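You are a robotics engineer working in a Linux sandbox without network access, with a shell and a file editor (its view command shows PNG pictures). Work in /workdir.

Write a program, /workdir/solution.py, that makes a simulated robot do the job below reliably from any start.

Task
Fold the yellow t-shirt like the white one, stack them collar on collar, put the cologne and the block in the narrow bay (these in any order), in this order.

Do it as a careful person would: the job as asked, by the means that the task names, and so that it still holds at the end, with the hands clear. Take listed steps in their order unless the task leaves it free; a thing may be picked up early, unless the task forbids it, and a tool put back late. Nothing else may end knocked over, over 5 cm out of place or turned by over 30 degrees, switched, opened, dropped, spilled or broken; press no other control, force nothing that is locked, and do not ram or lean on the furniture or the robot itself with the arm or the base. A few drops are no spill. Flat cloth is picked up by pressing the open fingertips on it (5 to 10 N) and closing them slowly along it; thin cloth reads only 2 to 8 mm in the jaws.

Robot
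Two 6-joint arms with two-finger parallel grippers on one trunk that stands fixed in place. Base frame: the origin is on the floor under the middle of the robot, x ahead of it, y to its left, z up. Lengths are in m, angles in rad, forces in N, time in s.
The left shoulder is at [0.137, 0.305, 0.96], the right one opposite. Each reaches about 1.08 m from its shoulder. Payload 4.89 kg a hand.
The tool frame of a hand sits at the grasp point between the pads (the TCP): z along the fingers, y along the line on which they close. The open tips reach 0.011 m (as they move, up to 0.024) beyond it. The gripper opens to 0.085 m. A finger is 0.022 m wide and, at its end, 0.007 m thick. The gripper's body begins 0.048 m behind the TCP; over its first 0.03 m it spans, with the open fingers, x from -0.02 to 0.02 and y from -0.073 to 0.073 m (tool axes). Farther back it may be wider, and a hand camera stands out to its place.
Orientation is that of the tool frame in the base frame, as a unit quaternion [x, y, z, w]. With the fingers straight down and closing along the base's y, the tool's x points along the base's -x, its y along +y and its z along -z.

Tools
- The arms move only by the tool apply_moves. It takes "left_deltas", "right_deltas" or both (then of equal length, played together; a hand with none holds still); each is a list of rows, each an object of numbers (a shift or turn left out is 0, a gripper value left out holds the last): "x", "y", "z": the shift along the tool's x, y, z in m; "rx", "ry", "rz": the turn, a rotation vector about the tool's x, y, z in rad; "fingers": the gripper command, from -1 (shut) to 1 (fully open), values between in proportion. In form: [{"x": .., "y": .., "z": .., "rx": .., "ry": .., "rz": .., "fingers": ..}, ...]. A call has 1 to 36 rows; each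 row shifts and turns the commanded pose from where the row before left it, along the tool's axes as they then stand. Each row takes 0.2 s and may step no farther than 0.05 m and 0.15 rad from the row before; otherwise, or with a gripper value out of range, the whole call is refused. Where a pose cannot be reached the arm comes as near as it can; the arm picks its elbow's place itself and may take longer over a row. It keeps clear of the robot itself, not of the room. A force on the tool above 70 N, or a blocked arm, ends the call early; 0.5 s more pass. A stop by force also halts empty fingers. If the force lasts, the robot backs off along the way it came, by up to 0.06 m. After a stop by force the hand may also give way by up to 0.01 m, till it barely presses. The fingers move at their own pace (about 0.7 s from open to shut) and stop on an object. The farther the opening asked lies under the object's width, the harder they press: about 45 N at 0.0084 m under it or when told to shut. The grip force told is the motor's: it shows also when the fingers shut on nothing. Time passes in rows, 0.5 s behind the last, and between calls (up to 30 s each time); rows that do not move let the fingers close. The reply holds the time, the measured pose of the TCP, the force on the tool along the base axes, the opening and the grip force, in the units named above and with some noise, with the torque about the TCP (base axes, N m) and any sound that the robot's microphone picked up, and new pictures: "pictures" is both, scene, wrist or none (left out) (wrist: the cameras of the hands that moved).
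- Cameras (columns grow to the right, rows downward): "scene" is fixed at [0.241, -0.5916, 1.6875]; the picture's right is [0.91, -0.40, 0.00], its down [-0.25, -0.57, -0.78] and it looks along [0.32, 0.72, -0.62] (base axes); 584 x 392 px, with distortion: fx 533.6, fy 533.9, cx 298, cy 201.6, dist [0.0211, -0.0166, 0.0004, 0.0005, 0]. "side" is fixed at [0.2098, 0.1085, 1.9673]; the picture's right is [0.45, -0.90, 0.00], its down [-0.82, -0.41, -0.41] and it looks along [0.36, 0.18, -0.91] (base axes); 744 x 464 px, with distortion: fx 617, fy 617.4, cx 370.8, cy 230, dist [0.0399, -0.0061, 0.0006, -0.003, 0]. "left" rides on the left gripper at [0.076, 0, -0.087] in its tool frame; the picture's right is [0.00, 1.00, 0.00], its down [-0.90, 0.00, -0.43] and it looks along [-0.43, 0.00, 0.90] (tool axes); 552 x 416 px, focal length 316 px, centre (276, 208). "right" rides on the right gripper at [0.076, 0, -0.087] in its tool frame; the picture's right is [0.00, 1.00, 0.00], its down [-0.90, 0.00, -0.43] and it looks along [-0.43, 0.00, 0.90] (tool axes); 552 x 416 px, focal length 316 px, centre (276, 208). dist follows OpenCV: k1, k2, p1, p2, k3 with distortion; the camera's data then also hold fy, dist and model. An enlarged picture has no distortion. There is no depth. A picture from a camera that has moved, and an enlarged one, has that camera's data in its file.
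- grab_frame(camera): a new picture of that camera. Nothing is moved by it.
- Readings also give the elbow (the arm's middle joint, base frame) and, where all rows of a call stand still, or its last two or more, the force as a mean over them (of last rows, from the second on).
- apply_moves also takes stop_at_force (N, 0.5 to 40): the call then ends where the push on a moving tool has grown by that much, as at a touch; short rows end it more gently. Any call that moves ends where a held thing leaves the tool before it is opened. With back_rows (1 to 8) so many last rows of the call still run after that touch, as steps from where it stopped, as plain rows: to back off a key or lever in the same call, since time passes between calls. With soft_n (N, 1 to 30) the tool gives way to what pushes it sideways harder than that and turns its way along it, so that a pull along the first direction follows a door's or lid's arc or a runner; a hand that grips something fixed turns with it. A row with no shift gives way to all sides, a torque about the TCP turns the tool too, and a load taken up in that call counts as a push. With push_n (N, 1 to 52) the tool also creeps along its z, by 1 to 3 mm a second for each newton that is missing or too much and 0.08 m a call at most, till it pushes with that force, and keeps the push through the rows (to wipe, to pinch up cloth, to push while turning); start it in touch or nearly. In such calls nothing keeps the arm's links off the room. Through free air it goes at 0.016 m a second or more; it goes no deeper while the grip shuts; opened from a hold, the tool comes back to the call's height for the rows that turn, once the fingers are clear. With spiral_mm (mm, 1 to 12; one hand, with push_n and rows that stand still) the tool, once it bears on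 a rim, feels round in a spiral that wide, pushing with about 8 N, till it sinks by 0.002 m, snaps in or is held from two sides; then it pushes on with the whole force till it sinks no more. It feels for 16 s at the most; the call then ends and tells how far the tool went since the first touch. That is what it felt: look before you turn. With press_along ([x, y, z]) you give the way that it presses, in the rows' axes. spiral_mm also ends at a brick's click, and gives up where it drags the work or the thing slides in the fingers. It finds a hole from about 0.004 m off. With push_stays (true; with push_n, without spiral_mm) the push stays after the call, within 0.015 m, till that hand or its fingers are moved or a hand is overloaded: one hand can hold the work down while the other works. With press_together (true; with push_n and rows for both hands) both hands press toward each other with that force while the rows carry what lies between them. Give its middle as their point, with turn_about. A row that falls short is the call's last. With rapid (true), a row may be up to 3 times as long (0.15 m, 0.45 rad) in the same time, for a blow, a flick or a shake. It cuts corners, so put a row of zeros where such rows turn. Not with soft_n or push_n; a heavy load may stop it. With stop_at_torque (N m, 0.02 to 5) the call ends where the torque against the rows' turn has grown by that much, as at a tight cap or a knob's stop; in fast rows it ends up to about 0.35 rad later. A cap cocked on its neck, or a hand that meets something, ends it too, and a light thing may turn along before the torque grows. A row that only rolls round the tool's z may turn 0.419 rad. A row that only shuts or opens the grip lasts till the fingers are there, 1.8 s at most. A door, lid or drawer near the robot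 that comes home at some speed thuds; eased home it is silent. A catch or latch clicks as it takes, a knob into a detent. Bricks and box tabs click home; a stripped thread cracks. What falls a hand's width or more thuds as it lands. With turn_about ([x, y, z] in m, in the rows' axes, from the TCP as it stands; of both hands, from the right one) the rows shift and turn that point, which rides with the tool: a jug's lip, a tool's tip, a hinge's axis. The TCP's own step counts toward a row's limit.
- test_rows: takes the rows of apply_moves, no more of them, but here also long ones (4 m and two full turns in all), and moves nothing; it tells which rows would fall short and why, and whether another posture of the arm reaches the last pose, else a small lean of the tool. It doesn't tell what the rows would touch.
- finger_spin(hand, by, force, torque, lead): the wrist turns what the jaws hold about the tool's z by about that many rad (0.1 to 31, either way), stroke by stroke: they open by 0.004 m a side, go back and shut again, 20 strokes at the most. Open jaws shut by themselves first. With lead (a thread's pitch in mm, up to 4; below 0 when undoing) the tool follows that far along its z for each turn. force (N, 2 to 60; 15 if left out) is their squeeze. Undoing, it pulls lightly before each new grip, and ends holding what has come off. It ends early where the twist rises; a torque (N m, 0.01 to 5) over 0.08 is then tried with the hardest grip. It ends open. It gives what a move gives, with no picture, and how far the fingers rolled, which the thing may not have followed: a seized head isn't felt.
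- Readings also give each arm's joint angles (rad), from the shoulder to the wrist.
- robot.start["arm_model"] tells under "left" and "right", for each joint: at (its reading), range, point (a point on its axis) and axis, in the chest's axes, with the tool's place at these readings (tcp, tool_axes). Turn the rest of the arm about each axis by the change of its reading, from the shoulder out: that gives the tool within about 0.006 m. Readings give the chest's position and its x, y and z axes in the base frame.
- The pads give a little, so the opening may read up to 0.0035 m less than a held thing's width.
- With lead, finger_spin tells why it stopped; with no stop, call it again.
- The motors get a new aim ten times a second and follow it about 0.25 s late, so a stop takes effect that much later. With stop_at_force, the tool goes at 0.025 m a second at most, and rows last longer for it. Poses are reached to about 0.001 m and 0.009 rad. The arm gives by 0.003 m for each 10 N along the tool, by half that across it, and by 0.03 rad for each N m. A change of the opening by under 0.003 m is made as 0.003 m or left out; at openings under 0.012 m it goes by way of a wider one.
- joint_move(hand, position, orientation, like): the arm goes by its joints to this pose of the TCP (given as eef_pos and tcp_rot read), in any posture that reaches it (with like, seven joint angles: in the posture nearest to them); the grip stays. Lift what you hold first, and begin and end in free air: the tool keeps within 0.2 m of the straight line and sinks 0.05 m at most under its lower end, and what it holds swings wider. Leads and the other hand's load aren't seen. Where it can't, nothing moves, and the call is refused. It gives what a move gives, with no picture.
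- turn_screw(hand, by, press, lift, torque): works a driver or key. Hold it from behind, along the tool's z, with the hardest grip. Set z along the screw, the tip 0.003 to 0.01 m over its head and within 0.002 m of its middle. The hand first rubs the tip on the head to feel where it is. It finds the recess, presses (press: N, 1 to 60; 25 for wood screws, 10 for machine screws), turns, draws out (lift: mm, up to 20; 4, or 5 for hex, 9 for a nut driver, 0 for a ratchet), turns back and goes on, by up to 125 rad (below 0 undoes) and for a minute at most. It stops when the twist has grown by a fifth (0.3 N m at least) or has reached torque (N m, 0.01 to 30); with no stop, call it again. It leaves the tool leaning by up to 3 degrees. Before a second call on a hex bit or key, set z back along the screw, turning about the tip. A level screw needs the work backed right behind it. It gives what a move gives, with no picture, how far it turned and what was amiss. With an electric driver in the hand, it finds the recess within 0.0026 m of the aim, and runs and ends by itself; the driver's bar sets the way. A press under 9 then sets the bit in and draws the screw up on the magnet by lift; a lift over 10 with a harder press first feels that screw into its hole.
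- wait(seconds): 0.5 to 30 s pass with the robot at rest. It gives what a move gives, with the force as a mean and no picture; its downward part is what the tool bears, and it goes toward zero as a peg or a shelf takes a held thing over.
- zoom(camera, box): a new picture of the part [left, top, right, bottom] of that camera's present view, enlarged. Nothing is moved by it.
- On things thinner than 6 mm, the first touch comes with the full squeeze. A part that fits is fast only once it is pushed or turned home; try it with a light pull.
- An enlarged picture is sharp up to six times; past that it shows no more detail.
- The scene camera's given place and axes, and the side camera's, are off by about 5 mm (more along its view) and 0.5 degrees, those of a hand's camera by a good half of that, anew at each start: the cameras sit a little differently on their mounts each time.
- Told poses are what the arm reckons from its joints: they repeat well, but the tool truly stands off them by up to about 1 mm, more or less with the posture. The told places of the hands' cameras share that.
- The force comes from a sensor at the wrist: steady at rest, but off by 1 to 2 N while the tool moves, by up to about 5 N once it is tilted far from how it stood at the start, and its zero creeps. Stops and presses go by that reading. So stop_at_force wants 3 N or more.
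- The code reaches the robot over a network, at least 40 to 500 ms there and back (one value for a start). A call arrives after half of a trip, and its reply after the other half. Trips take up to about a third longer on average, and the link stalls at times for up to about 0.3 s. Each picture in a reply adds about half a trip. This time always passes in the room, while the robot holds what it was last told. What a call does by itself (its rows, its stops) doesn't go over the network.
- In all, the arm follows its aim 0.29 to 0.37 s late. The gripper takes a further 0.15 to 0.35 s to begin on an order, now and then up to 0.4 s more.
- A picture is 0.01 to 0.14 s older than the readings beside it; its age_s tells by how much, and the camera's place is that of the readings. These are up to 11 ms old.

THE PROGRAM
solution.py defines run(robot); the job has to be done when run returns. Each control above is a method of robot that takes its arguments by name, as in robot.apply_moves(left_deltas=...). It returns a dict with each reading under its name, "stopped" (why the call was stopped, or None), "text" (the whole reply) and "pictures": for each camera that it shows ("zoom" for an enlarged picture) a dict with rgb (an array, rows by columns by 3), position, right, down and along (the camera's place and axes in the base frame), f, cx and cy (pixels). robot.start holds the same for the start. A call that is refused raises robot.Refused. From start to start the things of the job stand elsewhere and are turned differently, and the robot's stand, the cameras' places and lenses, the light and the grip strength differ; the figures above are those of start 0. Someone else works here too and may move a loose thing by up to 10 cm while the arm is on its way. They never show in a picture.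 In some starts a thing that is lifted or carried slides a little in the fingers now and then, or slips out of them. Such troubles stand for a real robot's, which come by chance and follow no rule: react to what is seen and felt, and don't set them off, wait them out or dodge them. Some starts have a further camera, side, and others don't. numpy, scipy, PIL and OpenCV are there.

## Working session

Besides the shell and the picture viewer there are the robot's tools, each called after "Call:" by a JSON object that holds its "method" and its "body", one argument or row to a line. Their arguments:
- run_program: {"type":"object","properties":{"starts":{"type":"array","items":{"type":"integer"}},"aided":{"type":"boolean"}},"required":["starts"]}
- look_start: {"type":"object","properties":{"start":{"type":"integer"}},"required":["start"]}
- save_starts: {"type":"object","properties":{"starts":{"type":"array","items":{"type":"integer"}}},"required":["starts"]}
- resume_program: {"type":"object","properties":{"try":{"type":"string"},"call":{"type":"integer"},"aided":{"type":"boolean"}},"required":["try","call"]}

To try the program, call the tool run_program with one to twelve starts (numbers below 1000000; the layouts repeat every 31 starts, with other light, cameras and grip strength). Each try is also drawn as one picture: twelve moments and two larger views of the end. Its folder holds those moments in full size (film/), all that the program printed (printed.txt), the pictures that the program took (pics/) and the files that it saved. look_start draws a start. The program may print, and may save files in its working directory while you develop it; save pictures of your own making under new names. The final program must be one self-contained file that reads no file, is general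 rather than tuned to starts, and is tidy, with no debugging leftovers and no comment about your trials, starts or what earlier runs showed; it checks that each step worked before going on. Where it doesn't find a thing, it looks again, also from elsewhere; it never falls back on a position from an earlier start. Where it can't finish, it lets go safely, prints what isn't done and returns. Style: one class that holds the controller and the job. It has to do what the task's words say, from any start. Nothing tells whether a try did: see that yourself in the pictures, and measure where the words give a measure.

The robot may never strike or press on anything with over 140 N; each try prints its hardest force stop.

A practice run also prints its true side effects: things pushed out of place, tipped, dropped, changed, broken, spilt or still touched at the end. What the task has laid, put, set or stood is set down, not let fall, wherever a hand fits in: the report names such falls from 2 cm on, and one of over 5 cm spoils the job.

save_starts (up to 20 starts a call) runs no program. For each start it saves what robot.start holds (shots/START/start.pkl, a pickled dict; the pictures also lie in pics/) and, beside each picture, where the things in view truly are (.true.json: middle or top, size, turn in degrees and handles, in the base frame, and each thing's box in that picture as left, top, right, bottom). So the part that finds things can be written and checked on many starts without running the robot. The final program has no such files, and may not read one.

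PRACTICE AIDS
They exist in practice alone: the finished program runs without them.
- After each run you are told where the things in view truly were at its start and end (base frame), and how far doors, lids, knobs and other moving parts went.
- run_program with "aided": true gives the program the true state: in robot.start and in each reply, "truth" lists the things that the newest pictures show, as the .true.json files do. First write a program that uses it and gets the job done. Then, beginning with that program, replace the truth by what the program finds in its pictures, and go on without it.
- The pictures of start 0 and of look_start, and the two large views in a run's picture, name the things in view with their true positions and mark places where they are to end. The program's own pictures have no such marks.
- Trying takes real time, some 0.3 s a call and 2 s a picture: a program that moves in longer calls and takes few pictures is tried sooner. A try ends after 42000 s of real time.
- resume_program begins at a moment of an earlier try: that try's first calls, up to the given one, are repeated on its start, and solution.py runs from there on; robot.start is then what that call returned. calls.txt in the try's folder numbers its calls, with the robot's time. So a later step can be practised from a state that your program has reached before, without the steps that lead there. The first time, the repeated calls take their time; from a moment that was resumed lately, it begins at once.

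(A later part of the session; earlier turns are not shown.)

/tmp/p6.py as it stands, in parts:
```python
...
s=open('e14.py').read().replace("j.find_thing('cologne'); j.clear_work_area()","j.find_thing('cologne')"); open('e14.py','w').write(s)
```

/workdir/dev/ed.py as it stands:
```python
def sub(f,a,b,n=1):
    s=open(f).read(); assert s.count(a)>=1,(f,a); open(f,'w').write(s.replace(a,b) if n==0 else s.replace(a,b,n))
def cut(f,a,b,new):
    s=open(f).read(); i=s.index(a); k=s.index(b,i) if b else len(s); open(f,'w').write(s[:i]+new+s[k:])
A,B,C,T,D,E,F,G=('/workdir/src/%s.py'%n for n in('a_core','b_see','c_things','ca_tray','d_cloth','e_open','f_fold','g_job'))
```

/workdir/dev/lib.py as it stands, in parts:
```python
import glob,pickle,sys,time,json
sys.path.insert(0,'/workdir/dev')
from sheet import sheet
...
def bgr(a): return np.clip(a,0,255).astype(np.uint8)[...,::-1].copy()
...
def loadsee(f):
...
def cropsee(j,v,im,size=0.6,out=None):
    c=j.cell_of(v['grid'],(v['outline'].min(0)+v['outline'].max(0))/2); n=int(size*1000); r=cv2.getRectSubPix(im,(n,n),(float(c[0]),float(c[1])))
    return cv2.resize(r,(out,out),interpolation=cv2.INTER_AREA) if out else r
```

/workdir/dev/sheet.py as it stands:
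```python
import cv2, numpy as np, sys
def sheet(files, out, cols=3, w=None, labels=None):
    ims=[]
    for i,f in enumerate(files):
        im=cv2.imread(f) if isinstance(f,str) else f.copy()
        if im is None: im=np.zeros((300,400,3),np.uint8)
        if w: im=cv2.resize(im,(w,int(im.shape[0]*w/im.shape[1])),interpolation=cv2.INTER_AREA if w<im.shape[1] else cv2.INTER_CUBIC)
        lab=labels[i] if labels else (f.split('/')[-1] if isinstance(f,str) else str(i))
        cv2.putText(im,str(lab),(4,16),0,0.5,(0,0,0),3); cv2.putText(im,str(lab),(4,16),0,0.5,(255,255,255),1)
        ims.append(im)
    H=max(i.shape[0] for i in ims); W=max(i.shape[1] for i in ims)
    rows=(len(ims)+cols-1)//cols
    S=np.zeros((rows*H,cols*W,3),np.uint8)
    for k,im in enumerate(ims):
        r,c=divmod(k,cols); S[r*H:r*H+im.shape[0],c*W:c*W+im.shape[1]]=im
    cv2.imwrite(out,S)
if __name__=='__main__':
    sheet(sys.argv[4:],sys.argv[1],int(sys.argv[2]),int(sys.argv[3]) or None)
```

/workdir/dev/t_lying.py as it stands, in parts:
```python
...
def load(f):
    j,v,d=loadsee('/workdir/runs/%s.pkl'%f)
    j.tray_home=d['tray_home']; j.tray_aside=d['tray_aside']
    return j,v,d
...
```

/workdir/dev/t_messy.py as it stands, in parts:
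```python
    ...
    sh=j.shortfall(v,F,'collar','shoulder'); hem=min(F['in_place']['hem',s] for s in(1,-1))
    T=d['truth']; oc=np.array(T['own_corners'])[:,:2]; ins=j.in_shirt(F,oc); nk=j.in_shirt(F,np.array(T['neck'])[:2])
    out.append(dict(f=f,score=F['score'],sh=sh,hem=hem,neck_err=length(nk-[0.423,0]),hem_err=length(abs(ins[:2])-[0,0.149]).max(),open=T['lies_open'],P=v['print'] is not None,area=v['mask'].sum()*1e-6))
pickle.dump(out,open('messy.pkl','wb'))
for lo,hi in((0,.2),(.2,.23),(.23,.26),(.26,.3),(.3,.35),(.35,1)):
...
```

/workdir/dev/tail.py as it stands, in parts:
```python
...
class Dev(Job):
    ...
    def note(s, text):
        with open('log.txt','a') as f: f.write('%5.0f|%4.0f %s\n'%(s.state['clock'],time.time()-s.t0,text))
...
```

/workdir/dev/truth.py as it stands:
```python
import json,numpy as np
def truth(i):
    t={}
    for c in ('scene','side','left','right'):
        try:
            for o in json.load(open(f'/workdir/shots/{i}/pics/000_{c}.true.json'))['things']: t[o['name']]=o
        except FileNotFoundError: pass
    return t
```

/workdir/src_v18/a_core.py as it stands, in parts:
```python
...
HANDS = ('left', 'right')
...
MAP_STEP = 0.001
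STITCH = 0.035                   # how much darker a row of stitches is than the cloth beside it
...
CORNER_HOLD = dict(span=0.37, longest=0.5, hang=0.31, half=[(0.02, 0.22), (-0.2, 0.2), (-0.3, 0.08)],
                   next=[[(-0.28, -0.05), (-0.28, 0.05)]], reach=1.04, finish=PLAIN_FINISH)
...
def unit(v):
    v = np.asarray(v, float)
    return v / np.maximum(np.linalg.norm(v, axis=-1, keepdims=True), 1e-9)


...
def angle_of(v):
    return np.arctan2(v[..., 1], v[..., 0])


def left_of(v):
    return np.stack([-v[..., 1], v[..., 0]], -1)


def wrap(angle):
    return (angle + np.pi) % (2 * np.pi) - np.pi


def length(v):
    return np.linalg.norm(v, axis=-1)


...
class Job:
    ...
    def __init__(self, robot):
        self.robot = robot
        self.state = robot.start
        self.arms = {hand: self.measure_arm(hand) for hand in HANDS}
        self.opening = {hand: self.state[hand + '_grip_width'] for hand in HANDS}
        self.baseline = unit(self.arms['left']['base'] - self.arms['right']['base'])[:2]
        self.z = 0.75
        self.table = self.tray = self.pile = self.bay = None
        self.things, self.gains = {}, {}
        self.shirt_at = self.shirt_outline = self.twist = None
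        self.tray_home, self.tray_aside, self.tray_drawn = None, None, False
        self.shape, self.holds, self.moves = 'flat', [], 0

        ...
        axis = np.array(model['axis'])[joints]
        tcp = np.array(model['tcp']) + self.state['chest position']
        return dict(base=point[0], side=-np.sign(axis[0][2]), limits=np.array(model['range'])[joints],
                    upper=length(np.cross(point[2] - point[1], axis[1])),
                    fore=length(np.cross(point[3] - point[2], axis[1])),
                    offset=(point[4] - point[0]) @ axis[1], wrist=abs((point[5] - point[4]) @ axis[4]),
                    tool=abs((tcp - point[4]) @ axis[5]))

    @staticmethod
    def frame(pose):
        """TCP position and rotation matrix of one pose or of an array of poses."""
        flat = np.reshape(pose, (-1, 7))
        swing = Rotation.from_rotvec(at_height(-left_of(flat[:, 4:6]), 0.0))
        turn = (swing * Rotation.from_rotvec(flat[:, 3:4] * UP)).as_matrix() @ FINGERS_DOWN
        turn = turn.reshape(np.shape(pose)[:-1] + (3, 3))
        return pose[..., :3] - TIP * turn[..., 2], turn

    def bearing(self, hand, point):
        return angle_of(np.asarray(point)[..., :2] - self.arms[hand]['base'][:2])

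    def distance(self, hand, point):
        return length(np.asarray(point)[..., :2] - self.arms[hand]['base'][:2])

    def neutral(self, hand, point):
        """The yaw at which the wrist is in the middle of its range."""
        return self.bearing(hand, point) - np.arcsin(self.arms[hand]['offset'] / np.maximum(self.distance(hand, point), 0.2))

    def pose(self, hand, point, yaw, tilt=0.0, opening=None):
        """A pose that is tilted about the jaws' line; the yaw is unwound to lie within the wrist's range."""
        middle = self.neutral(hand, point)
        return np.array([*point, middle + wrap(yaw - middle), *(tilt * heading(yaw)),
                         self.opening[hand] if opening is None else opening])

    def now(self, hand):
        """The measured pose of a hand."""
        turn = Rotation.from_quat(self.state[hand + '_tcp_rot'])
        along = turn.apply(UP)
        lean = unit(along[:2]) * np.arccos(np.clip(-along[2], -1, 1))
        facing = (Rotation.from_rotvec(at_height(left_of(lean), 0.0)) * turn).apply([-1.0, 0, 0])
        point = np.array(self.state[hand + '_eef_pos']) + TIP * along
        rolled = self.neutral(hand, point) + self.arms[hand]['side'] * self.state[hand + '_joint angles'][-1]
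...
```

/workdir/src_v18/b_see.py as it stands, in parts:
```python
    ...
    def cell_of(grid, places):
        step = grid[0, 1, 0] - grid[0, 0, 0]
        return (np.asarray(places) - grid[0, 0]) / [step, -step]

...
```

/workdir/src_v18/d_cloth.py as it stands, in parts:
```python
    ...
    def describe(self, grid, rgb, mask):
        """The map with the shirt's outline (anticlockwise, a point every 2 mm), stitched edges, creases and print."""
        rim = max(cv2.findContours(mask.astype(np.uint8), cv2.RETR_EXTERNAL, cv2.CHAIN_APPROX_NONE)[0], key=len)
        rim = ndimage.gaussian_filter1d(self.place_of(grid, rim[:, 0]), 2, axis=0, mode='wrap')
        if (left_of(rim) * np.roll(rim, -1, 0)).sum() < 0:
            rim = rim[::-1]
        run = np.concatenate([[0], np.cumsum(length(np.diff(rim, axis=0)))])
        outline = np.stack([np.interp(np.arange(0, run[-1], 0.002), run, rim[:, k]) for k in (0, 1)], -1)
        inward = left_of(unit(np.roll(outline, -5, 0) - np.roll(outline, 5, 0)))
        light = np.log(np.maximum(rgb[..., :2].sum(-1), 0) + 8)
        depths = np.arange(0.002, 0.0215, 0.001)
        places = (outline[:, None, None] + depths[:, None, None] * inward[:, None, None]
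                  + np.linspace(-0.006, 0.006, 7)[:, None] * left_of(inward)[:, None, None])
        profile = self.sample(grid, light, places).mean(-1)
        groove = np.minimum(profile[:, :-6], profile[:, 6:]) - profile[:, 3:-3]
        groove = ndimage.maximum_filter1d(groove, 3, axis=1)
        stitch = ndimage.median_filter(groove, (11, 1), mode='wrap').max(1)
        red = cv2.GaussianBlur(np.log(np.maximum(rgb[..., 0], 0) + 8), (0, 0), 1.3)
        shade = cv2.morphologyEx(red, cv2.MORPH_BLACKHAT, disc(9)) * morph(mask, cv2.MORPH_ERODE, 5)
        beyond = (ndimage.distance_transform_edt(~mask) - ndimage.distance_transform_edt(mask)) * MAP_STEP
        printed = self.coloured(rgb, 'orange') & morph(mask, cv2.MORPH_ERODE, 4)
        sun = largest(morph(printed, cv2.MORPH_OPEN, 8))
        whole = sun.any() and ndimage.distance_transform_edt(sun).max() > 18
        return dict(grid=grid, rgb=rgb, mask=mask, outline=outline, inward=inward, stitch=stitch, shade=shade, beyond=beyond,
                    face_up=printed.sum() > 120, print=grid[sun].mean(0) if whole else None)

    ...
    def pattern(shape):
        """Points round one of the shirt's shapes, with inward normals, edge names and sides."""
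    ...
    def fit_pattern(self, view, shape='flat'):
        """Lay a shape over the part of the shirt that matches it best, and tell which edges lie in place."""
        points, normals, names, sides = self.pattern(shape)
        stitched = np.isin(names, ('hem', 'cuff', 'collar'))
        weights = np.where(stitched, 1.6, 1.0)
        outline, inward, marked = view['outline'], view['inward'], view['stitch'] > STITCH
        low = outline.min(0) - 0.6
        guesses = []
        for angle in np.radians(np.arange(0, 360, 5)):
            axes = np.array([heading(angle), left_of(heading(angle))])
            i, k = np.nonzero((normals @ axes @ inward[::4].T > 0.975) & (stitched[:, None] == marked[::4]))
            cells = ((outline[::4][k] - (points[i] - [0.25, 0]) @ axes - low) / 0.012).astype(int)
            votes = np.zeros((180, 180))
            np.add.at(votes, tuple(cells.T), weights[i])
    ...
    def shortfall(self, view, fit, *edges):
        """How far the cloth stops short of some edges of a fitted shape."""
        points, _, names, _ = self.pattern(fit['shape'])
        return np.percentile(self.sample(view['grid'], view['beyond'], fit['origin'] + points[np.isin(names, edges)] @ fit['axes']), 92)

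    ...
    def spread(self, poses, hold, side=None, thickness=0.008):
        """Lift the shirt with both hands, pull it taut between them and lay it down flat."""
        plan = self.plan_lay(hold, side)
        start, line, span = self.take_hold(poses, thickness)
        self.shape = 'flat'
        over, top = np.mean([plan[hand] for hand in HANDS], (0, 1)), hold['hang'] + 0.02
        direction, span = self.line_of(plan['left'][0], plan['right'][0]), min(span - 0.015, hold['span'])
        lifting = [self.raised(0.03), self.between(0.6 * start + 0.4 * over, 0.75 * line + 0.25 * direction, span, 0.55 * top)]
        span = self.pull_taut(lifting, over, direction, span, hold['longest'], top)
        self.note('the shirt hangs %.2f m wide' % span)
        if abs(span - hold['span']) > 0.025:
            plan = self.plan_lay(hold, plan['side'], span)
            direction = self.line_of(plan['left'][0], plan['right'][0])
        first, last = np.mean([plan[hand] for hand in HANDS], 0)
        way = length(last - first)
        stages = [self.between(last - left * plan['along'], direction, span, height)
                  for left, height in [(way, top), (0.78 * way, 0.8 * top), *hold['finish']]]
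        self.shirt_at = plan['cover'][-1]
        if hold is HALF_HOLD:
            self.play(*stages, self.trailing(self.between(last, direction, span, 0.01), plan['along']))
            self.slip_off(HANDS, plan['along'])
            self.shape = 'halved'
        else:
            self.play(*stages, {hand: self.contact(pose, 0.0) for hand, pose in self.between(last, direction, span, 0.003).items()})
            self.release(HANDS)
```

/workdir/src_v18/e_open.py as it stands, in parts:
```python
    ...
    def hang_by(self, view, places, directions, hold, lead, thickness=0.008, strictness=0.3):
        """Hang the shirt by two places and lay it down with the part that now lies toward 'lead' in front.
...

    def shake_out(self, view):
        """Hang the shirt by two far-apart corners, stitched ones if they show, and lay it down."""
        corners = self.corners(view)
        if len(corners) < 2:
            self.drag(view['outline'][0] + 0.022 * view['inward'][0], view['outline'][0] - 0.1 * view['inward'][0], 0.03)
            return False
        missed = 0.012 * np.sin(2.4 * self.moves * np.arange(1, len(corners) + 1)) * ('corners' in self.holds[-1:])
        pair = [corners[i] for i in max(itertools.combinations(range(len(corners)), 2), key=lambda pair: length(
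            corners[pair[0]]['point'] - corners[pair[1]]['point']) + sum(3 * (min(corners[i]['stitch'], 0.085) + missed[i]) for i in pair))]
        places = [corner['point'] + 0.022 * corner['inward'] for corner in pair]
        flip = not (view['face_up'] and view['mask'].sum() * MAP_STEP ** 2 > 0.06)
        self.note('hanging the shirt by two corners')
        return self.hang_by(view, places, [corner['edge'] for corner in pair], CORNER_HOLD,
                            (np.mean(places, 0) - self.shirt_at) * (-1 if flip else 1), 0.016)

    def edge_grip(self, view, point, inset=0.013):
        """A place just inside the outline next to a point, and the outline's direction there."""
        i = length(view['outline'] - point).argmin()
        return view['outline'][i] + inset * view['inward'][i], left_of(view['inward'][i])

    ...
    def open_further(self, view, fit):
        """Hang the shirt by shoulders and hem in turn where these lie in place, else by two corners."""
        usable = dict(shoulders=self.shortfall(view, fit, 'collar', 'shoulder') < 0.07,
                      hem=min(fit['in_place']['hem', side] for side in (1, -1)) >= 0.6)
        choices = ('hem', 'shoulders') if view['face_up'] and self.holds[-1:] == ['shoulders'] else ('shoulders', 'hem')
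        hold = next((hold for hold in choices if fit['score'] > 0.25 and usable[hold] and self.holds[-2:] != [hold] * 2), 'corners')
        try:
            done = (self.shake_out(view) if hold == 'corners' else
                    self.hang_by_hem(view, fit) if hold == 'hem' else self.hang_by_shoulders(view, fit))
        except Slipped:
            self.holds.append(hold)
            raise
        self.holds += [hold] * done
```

View /workdir/view/a.png

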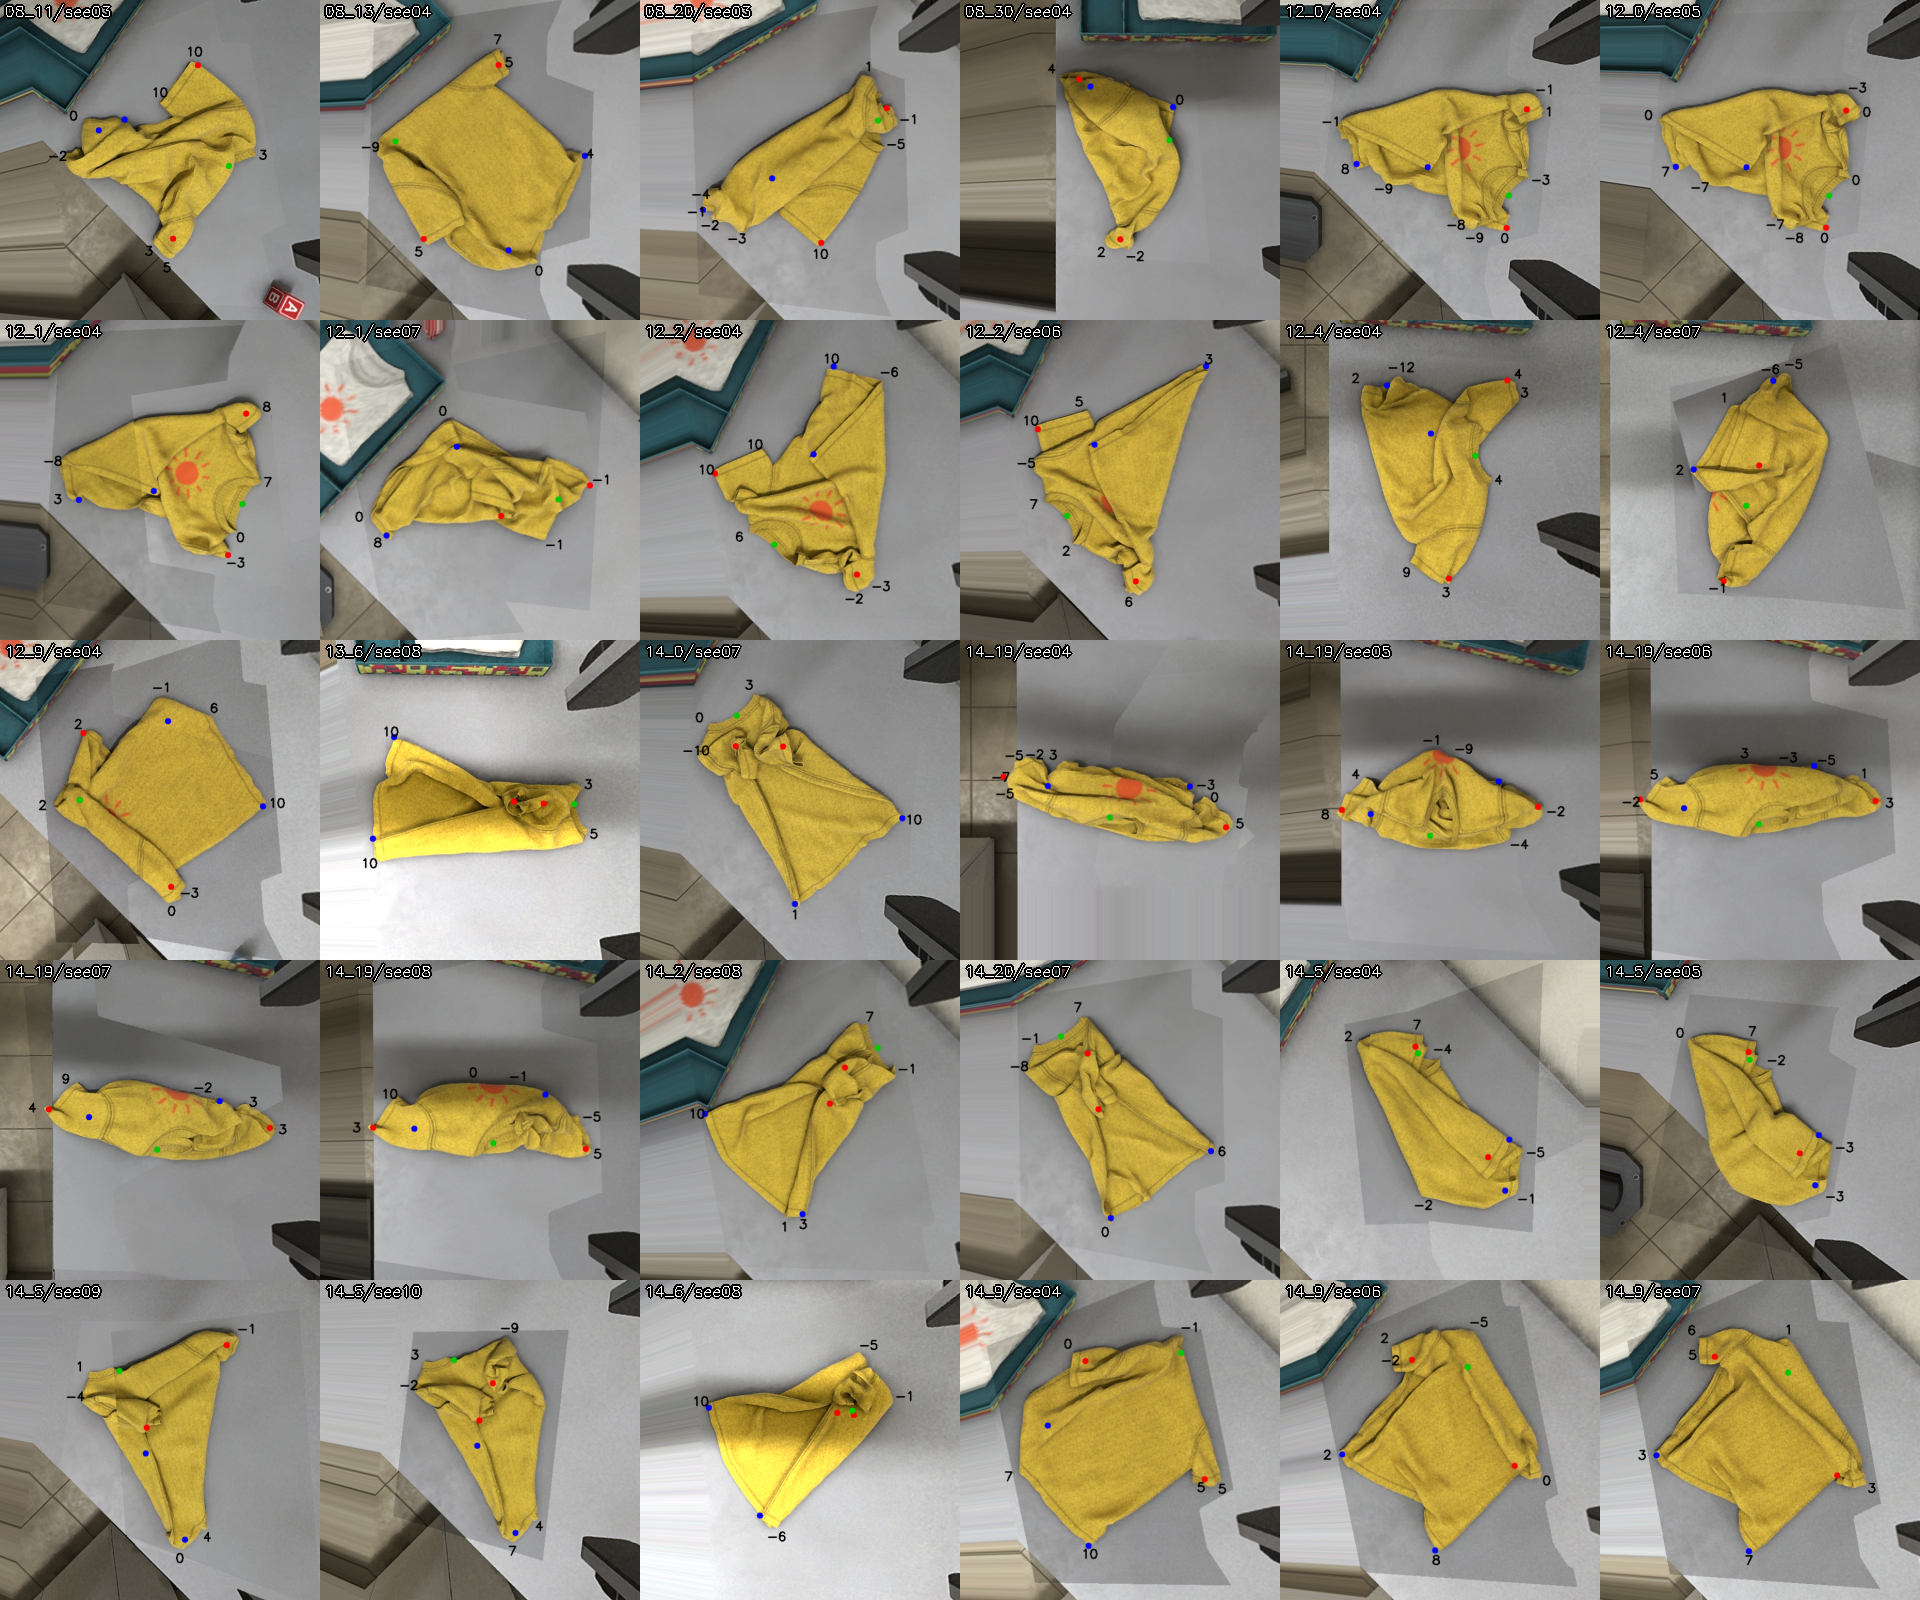

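```bash
cd /workdir/dev; cat > /tmp/e.py <<'E'
import sys; sys.path.insert(0,'/workdir/dev')
from ed import *
# corners
sub(D,"""        stitch = ndimage.median_filter(groove, (11, 1), mode='wrap').max(1)
""","""        groove = ndimage.median_filter(groove, (11, 1), mode='wrap')
""")
sub(D,"stitch=stitch, shade=shade, beyond=beyond,\n                    face_up","groove=groove, shade=shade, beyond=beyond,\n                    face_up")
sub(D,"view['stitch'] > STITCH","view['groove'].max(1) > STITCH")
cut(D,"    @staticmethod\n    def corners(view)","    @staticmethod\n    def pattern(",'''    @staticmethod
    def corners(view):
        """The outline's corners; those of hem and cuffs have most merit, being square, smooth and stitched along a straight edge."""
        outline, steps = view['outline'], np.arange(1, 41)
        back, ahead = (unit(np.roll(outline, shift, 0) - outline) for shift in (12, -12))
        turn = wrap(angle_of(ahead) - angle_of(-back))
        creases, found = view['grid'][view['shade'] > 0.2], []
        for i in np.flatnonzero((turn == ndimage.maximum_filter1d(turn, 21, mode='wrap')) & (turn > 0.65)):
            sides = []
            for sign, edge in ((-1, back[i]), (1, ahead[i])):
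                index = (i + sign * steps) % len(outline)
                points, groove = outline[index] - outline[index[4]], np.median(view['groove'][index[4:20]], 0)
                straight = np.cumprod(abs(points[4:] @ left_of(unit(points[17]))) < 0.004 + 0.00012 * steps[4:]).mean()
                row = 5 + groove[5:11].argmax()
                others = np.where(abs(np.arange(len(groove)) - row) > 3, groove, 0).max()
                goes_on = np.median(view['groove'][index[20:], row - 1:row + 2], 0).max()
                sides.append((np.clip(groove[row] / 0.06, 0, 1) * (0.35 + 0.65 * straight) + 5 * np.clip(goes_on, 0, 0.05) * straight
                              - 8 * np.clip(others - 0.02, 0, 0.04), sign, edge))
            stitching, _, edge = max(sides)
            rough = min((length(creases - outline[i]) < 0.04).sum() / 150, 0.7)
            found.append(dict(point=outline[i], place=outline[i] + 0.022 * unit(back[i] + ahead[i]), edge=edge,
                              merit=stitching - 0.5 * abs(turn[i] - 1.65) - 0.7 * rough))
        return found

''')
cut(E,"    def shake_out","    def edge_grip",'''    def shake_out(self, view):
        """Hang the shirt by two promising corners, others than last time; if that keeps failing, by one alone."""
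        corners, failures = self.corners(view), len(list(itertools.takewhile('corners'.__eq__, self.holds[::-1])))
        merits = [corner['merit'] + 1.5 * length(corner['point'] - self.shirt_at) + 0.1 * failures * np.sin(2.4 * self.moves * (i + 1))
                  - 0.4 * bool(failures) * any(length(corner['place'] - place) < 0.05 for place in self.let_go_at)
                  for i, corner in enumerate(corners)]
        pairs = [(merits[i] + merits[k] + 3 * min(apart, 0.3), i, k) for i, k in itertools.combinations(range(len(corners)), 2)
                 for apart in [length(corners[i]['place'] - corners[k]['place'])] if apart > 0.125]
        if failures >= 3 or not pairs:
            self.holds.append('one corner')
            self.draw_out(view)
            return False
        places, edges = zip(*((corners[i]['place'], corners[i]['edge']) for i in max(pairs)[1:]))
        flip = not (view['face_up'] and view['mask'].sum() * MAP_STEP ** 2 > 0.06)
        self.note('hanging the shirt by two corners')
        return self.hang_by(view, places, edges, CORNER_HOLD, (np.mean(places, 0) - self.shirt_at) * (-1 if flip else 1), 0.016)

''')
sub(E,"""        usable = dict(shoulders=self.shortfall(view, fit, 'collar', 'shoulder') < 0.07,
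                      hem=min(fit['in_place']['hem', side] for side in (1, -1)) >= 0.6)""",
"""        usable = dict(shoulders=fit['score'] > 0.21 and self.shortfall(view, fit, 'collar', 'shoulder') < 0.07,
                      hem=fit['score'] > 0.26 and min(fit['in_place']['hem', side] for side in (1, -1)) >= 0.6)""")
sub(E,"if fit['score'] > 0.25 and usable[hold] and","if usable[hold] and")
sub(A,"self.shape, self.holds, self.moves = 'flat', [], 0","self.shape, self.holds, self.let_go_at, self.moves = 'flat', [], [], 0")
sub(D,"""        self.shirt_at = plan['cover'][-1]
""","""        self.shirt_at, self.let_go_at = plan['cover'][-1], [plan[hand][1] for hand in HANDS]
""")
E
python3 /tmp/e.py; cat > t_pairs.py <<'E'
from lib import *
M=pickle.load(open('messy.pkl','rb'))
fs=[o['f'] for o in M if not(o['score']>0.21 and o['sh']<0.07 or o['score']>0.26 and o['hem']>=0.6) and o['area']>0.036]
if sys.argv[1]=='heap': fs=sorted(glob.glob('/workdir/runs/021*/see02.pkl'))+sorted(glob.glob('/workdir/runs/020*/see02.pkl'))+['/workdir/runs/021_start%s.pkl'%x for x in('9/see03','17/see03','27/see08','27/see10','18/see08','24/see10','24/see09','28/see07','18/see07','27/see07','28/see08')]
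else: k=int(sys.argv[1]); fs=fs[::-1][k:k+30]
ims=[];labs=[]
for f in fs:
    j,v,d=loadsee(f); T=d['truth']; im=bgr(v['rgb']*190/np.median(v['rgb'][v['mask']][:,0])); P=lambda p:tuple(int(x) for x in j.cell_of(v['grid'],np.array(p)[:2]))
    for p,c in zip(T['own_corners']+[T['neck']],[(255,0,0)]*2+[(0,0,255)]*2+[(0,200,0)]): cv2.circle(im,P(p),5,c,-1)
    for r in j.corners(v): cv2.putText(im,'%d'%(10*r['merit']),P(r['point']+0.02*unit(r['point']-j.shirt_at)+[-0.012,-0.008]),0,0.7,(0,0,0),2)
    def hb(view,places,*a,**k):
      for p in places: cv2.circle(im,P(p),12,(0,0,0),2)
    j.hang_by=hb; j.note=lambda t:None; j.draw_out=lambda v:None; j.shake_out(v)
    ims.append(cropsee(j,v,im,0.4 if sys.argv[1]=='heap' else 0.6,300)); labs.append(f[15:-4].replace('start',''))
sheet(ims,'/workdir/view/a.png',6,labels=labs)
E
python3 t_pairs.py heap; cp ../view/a.png ../view/b.png; python3 t_pairs.py 0
```

```text
(no output)
```

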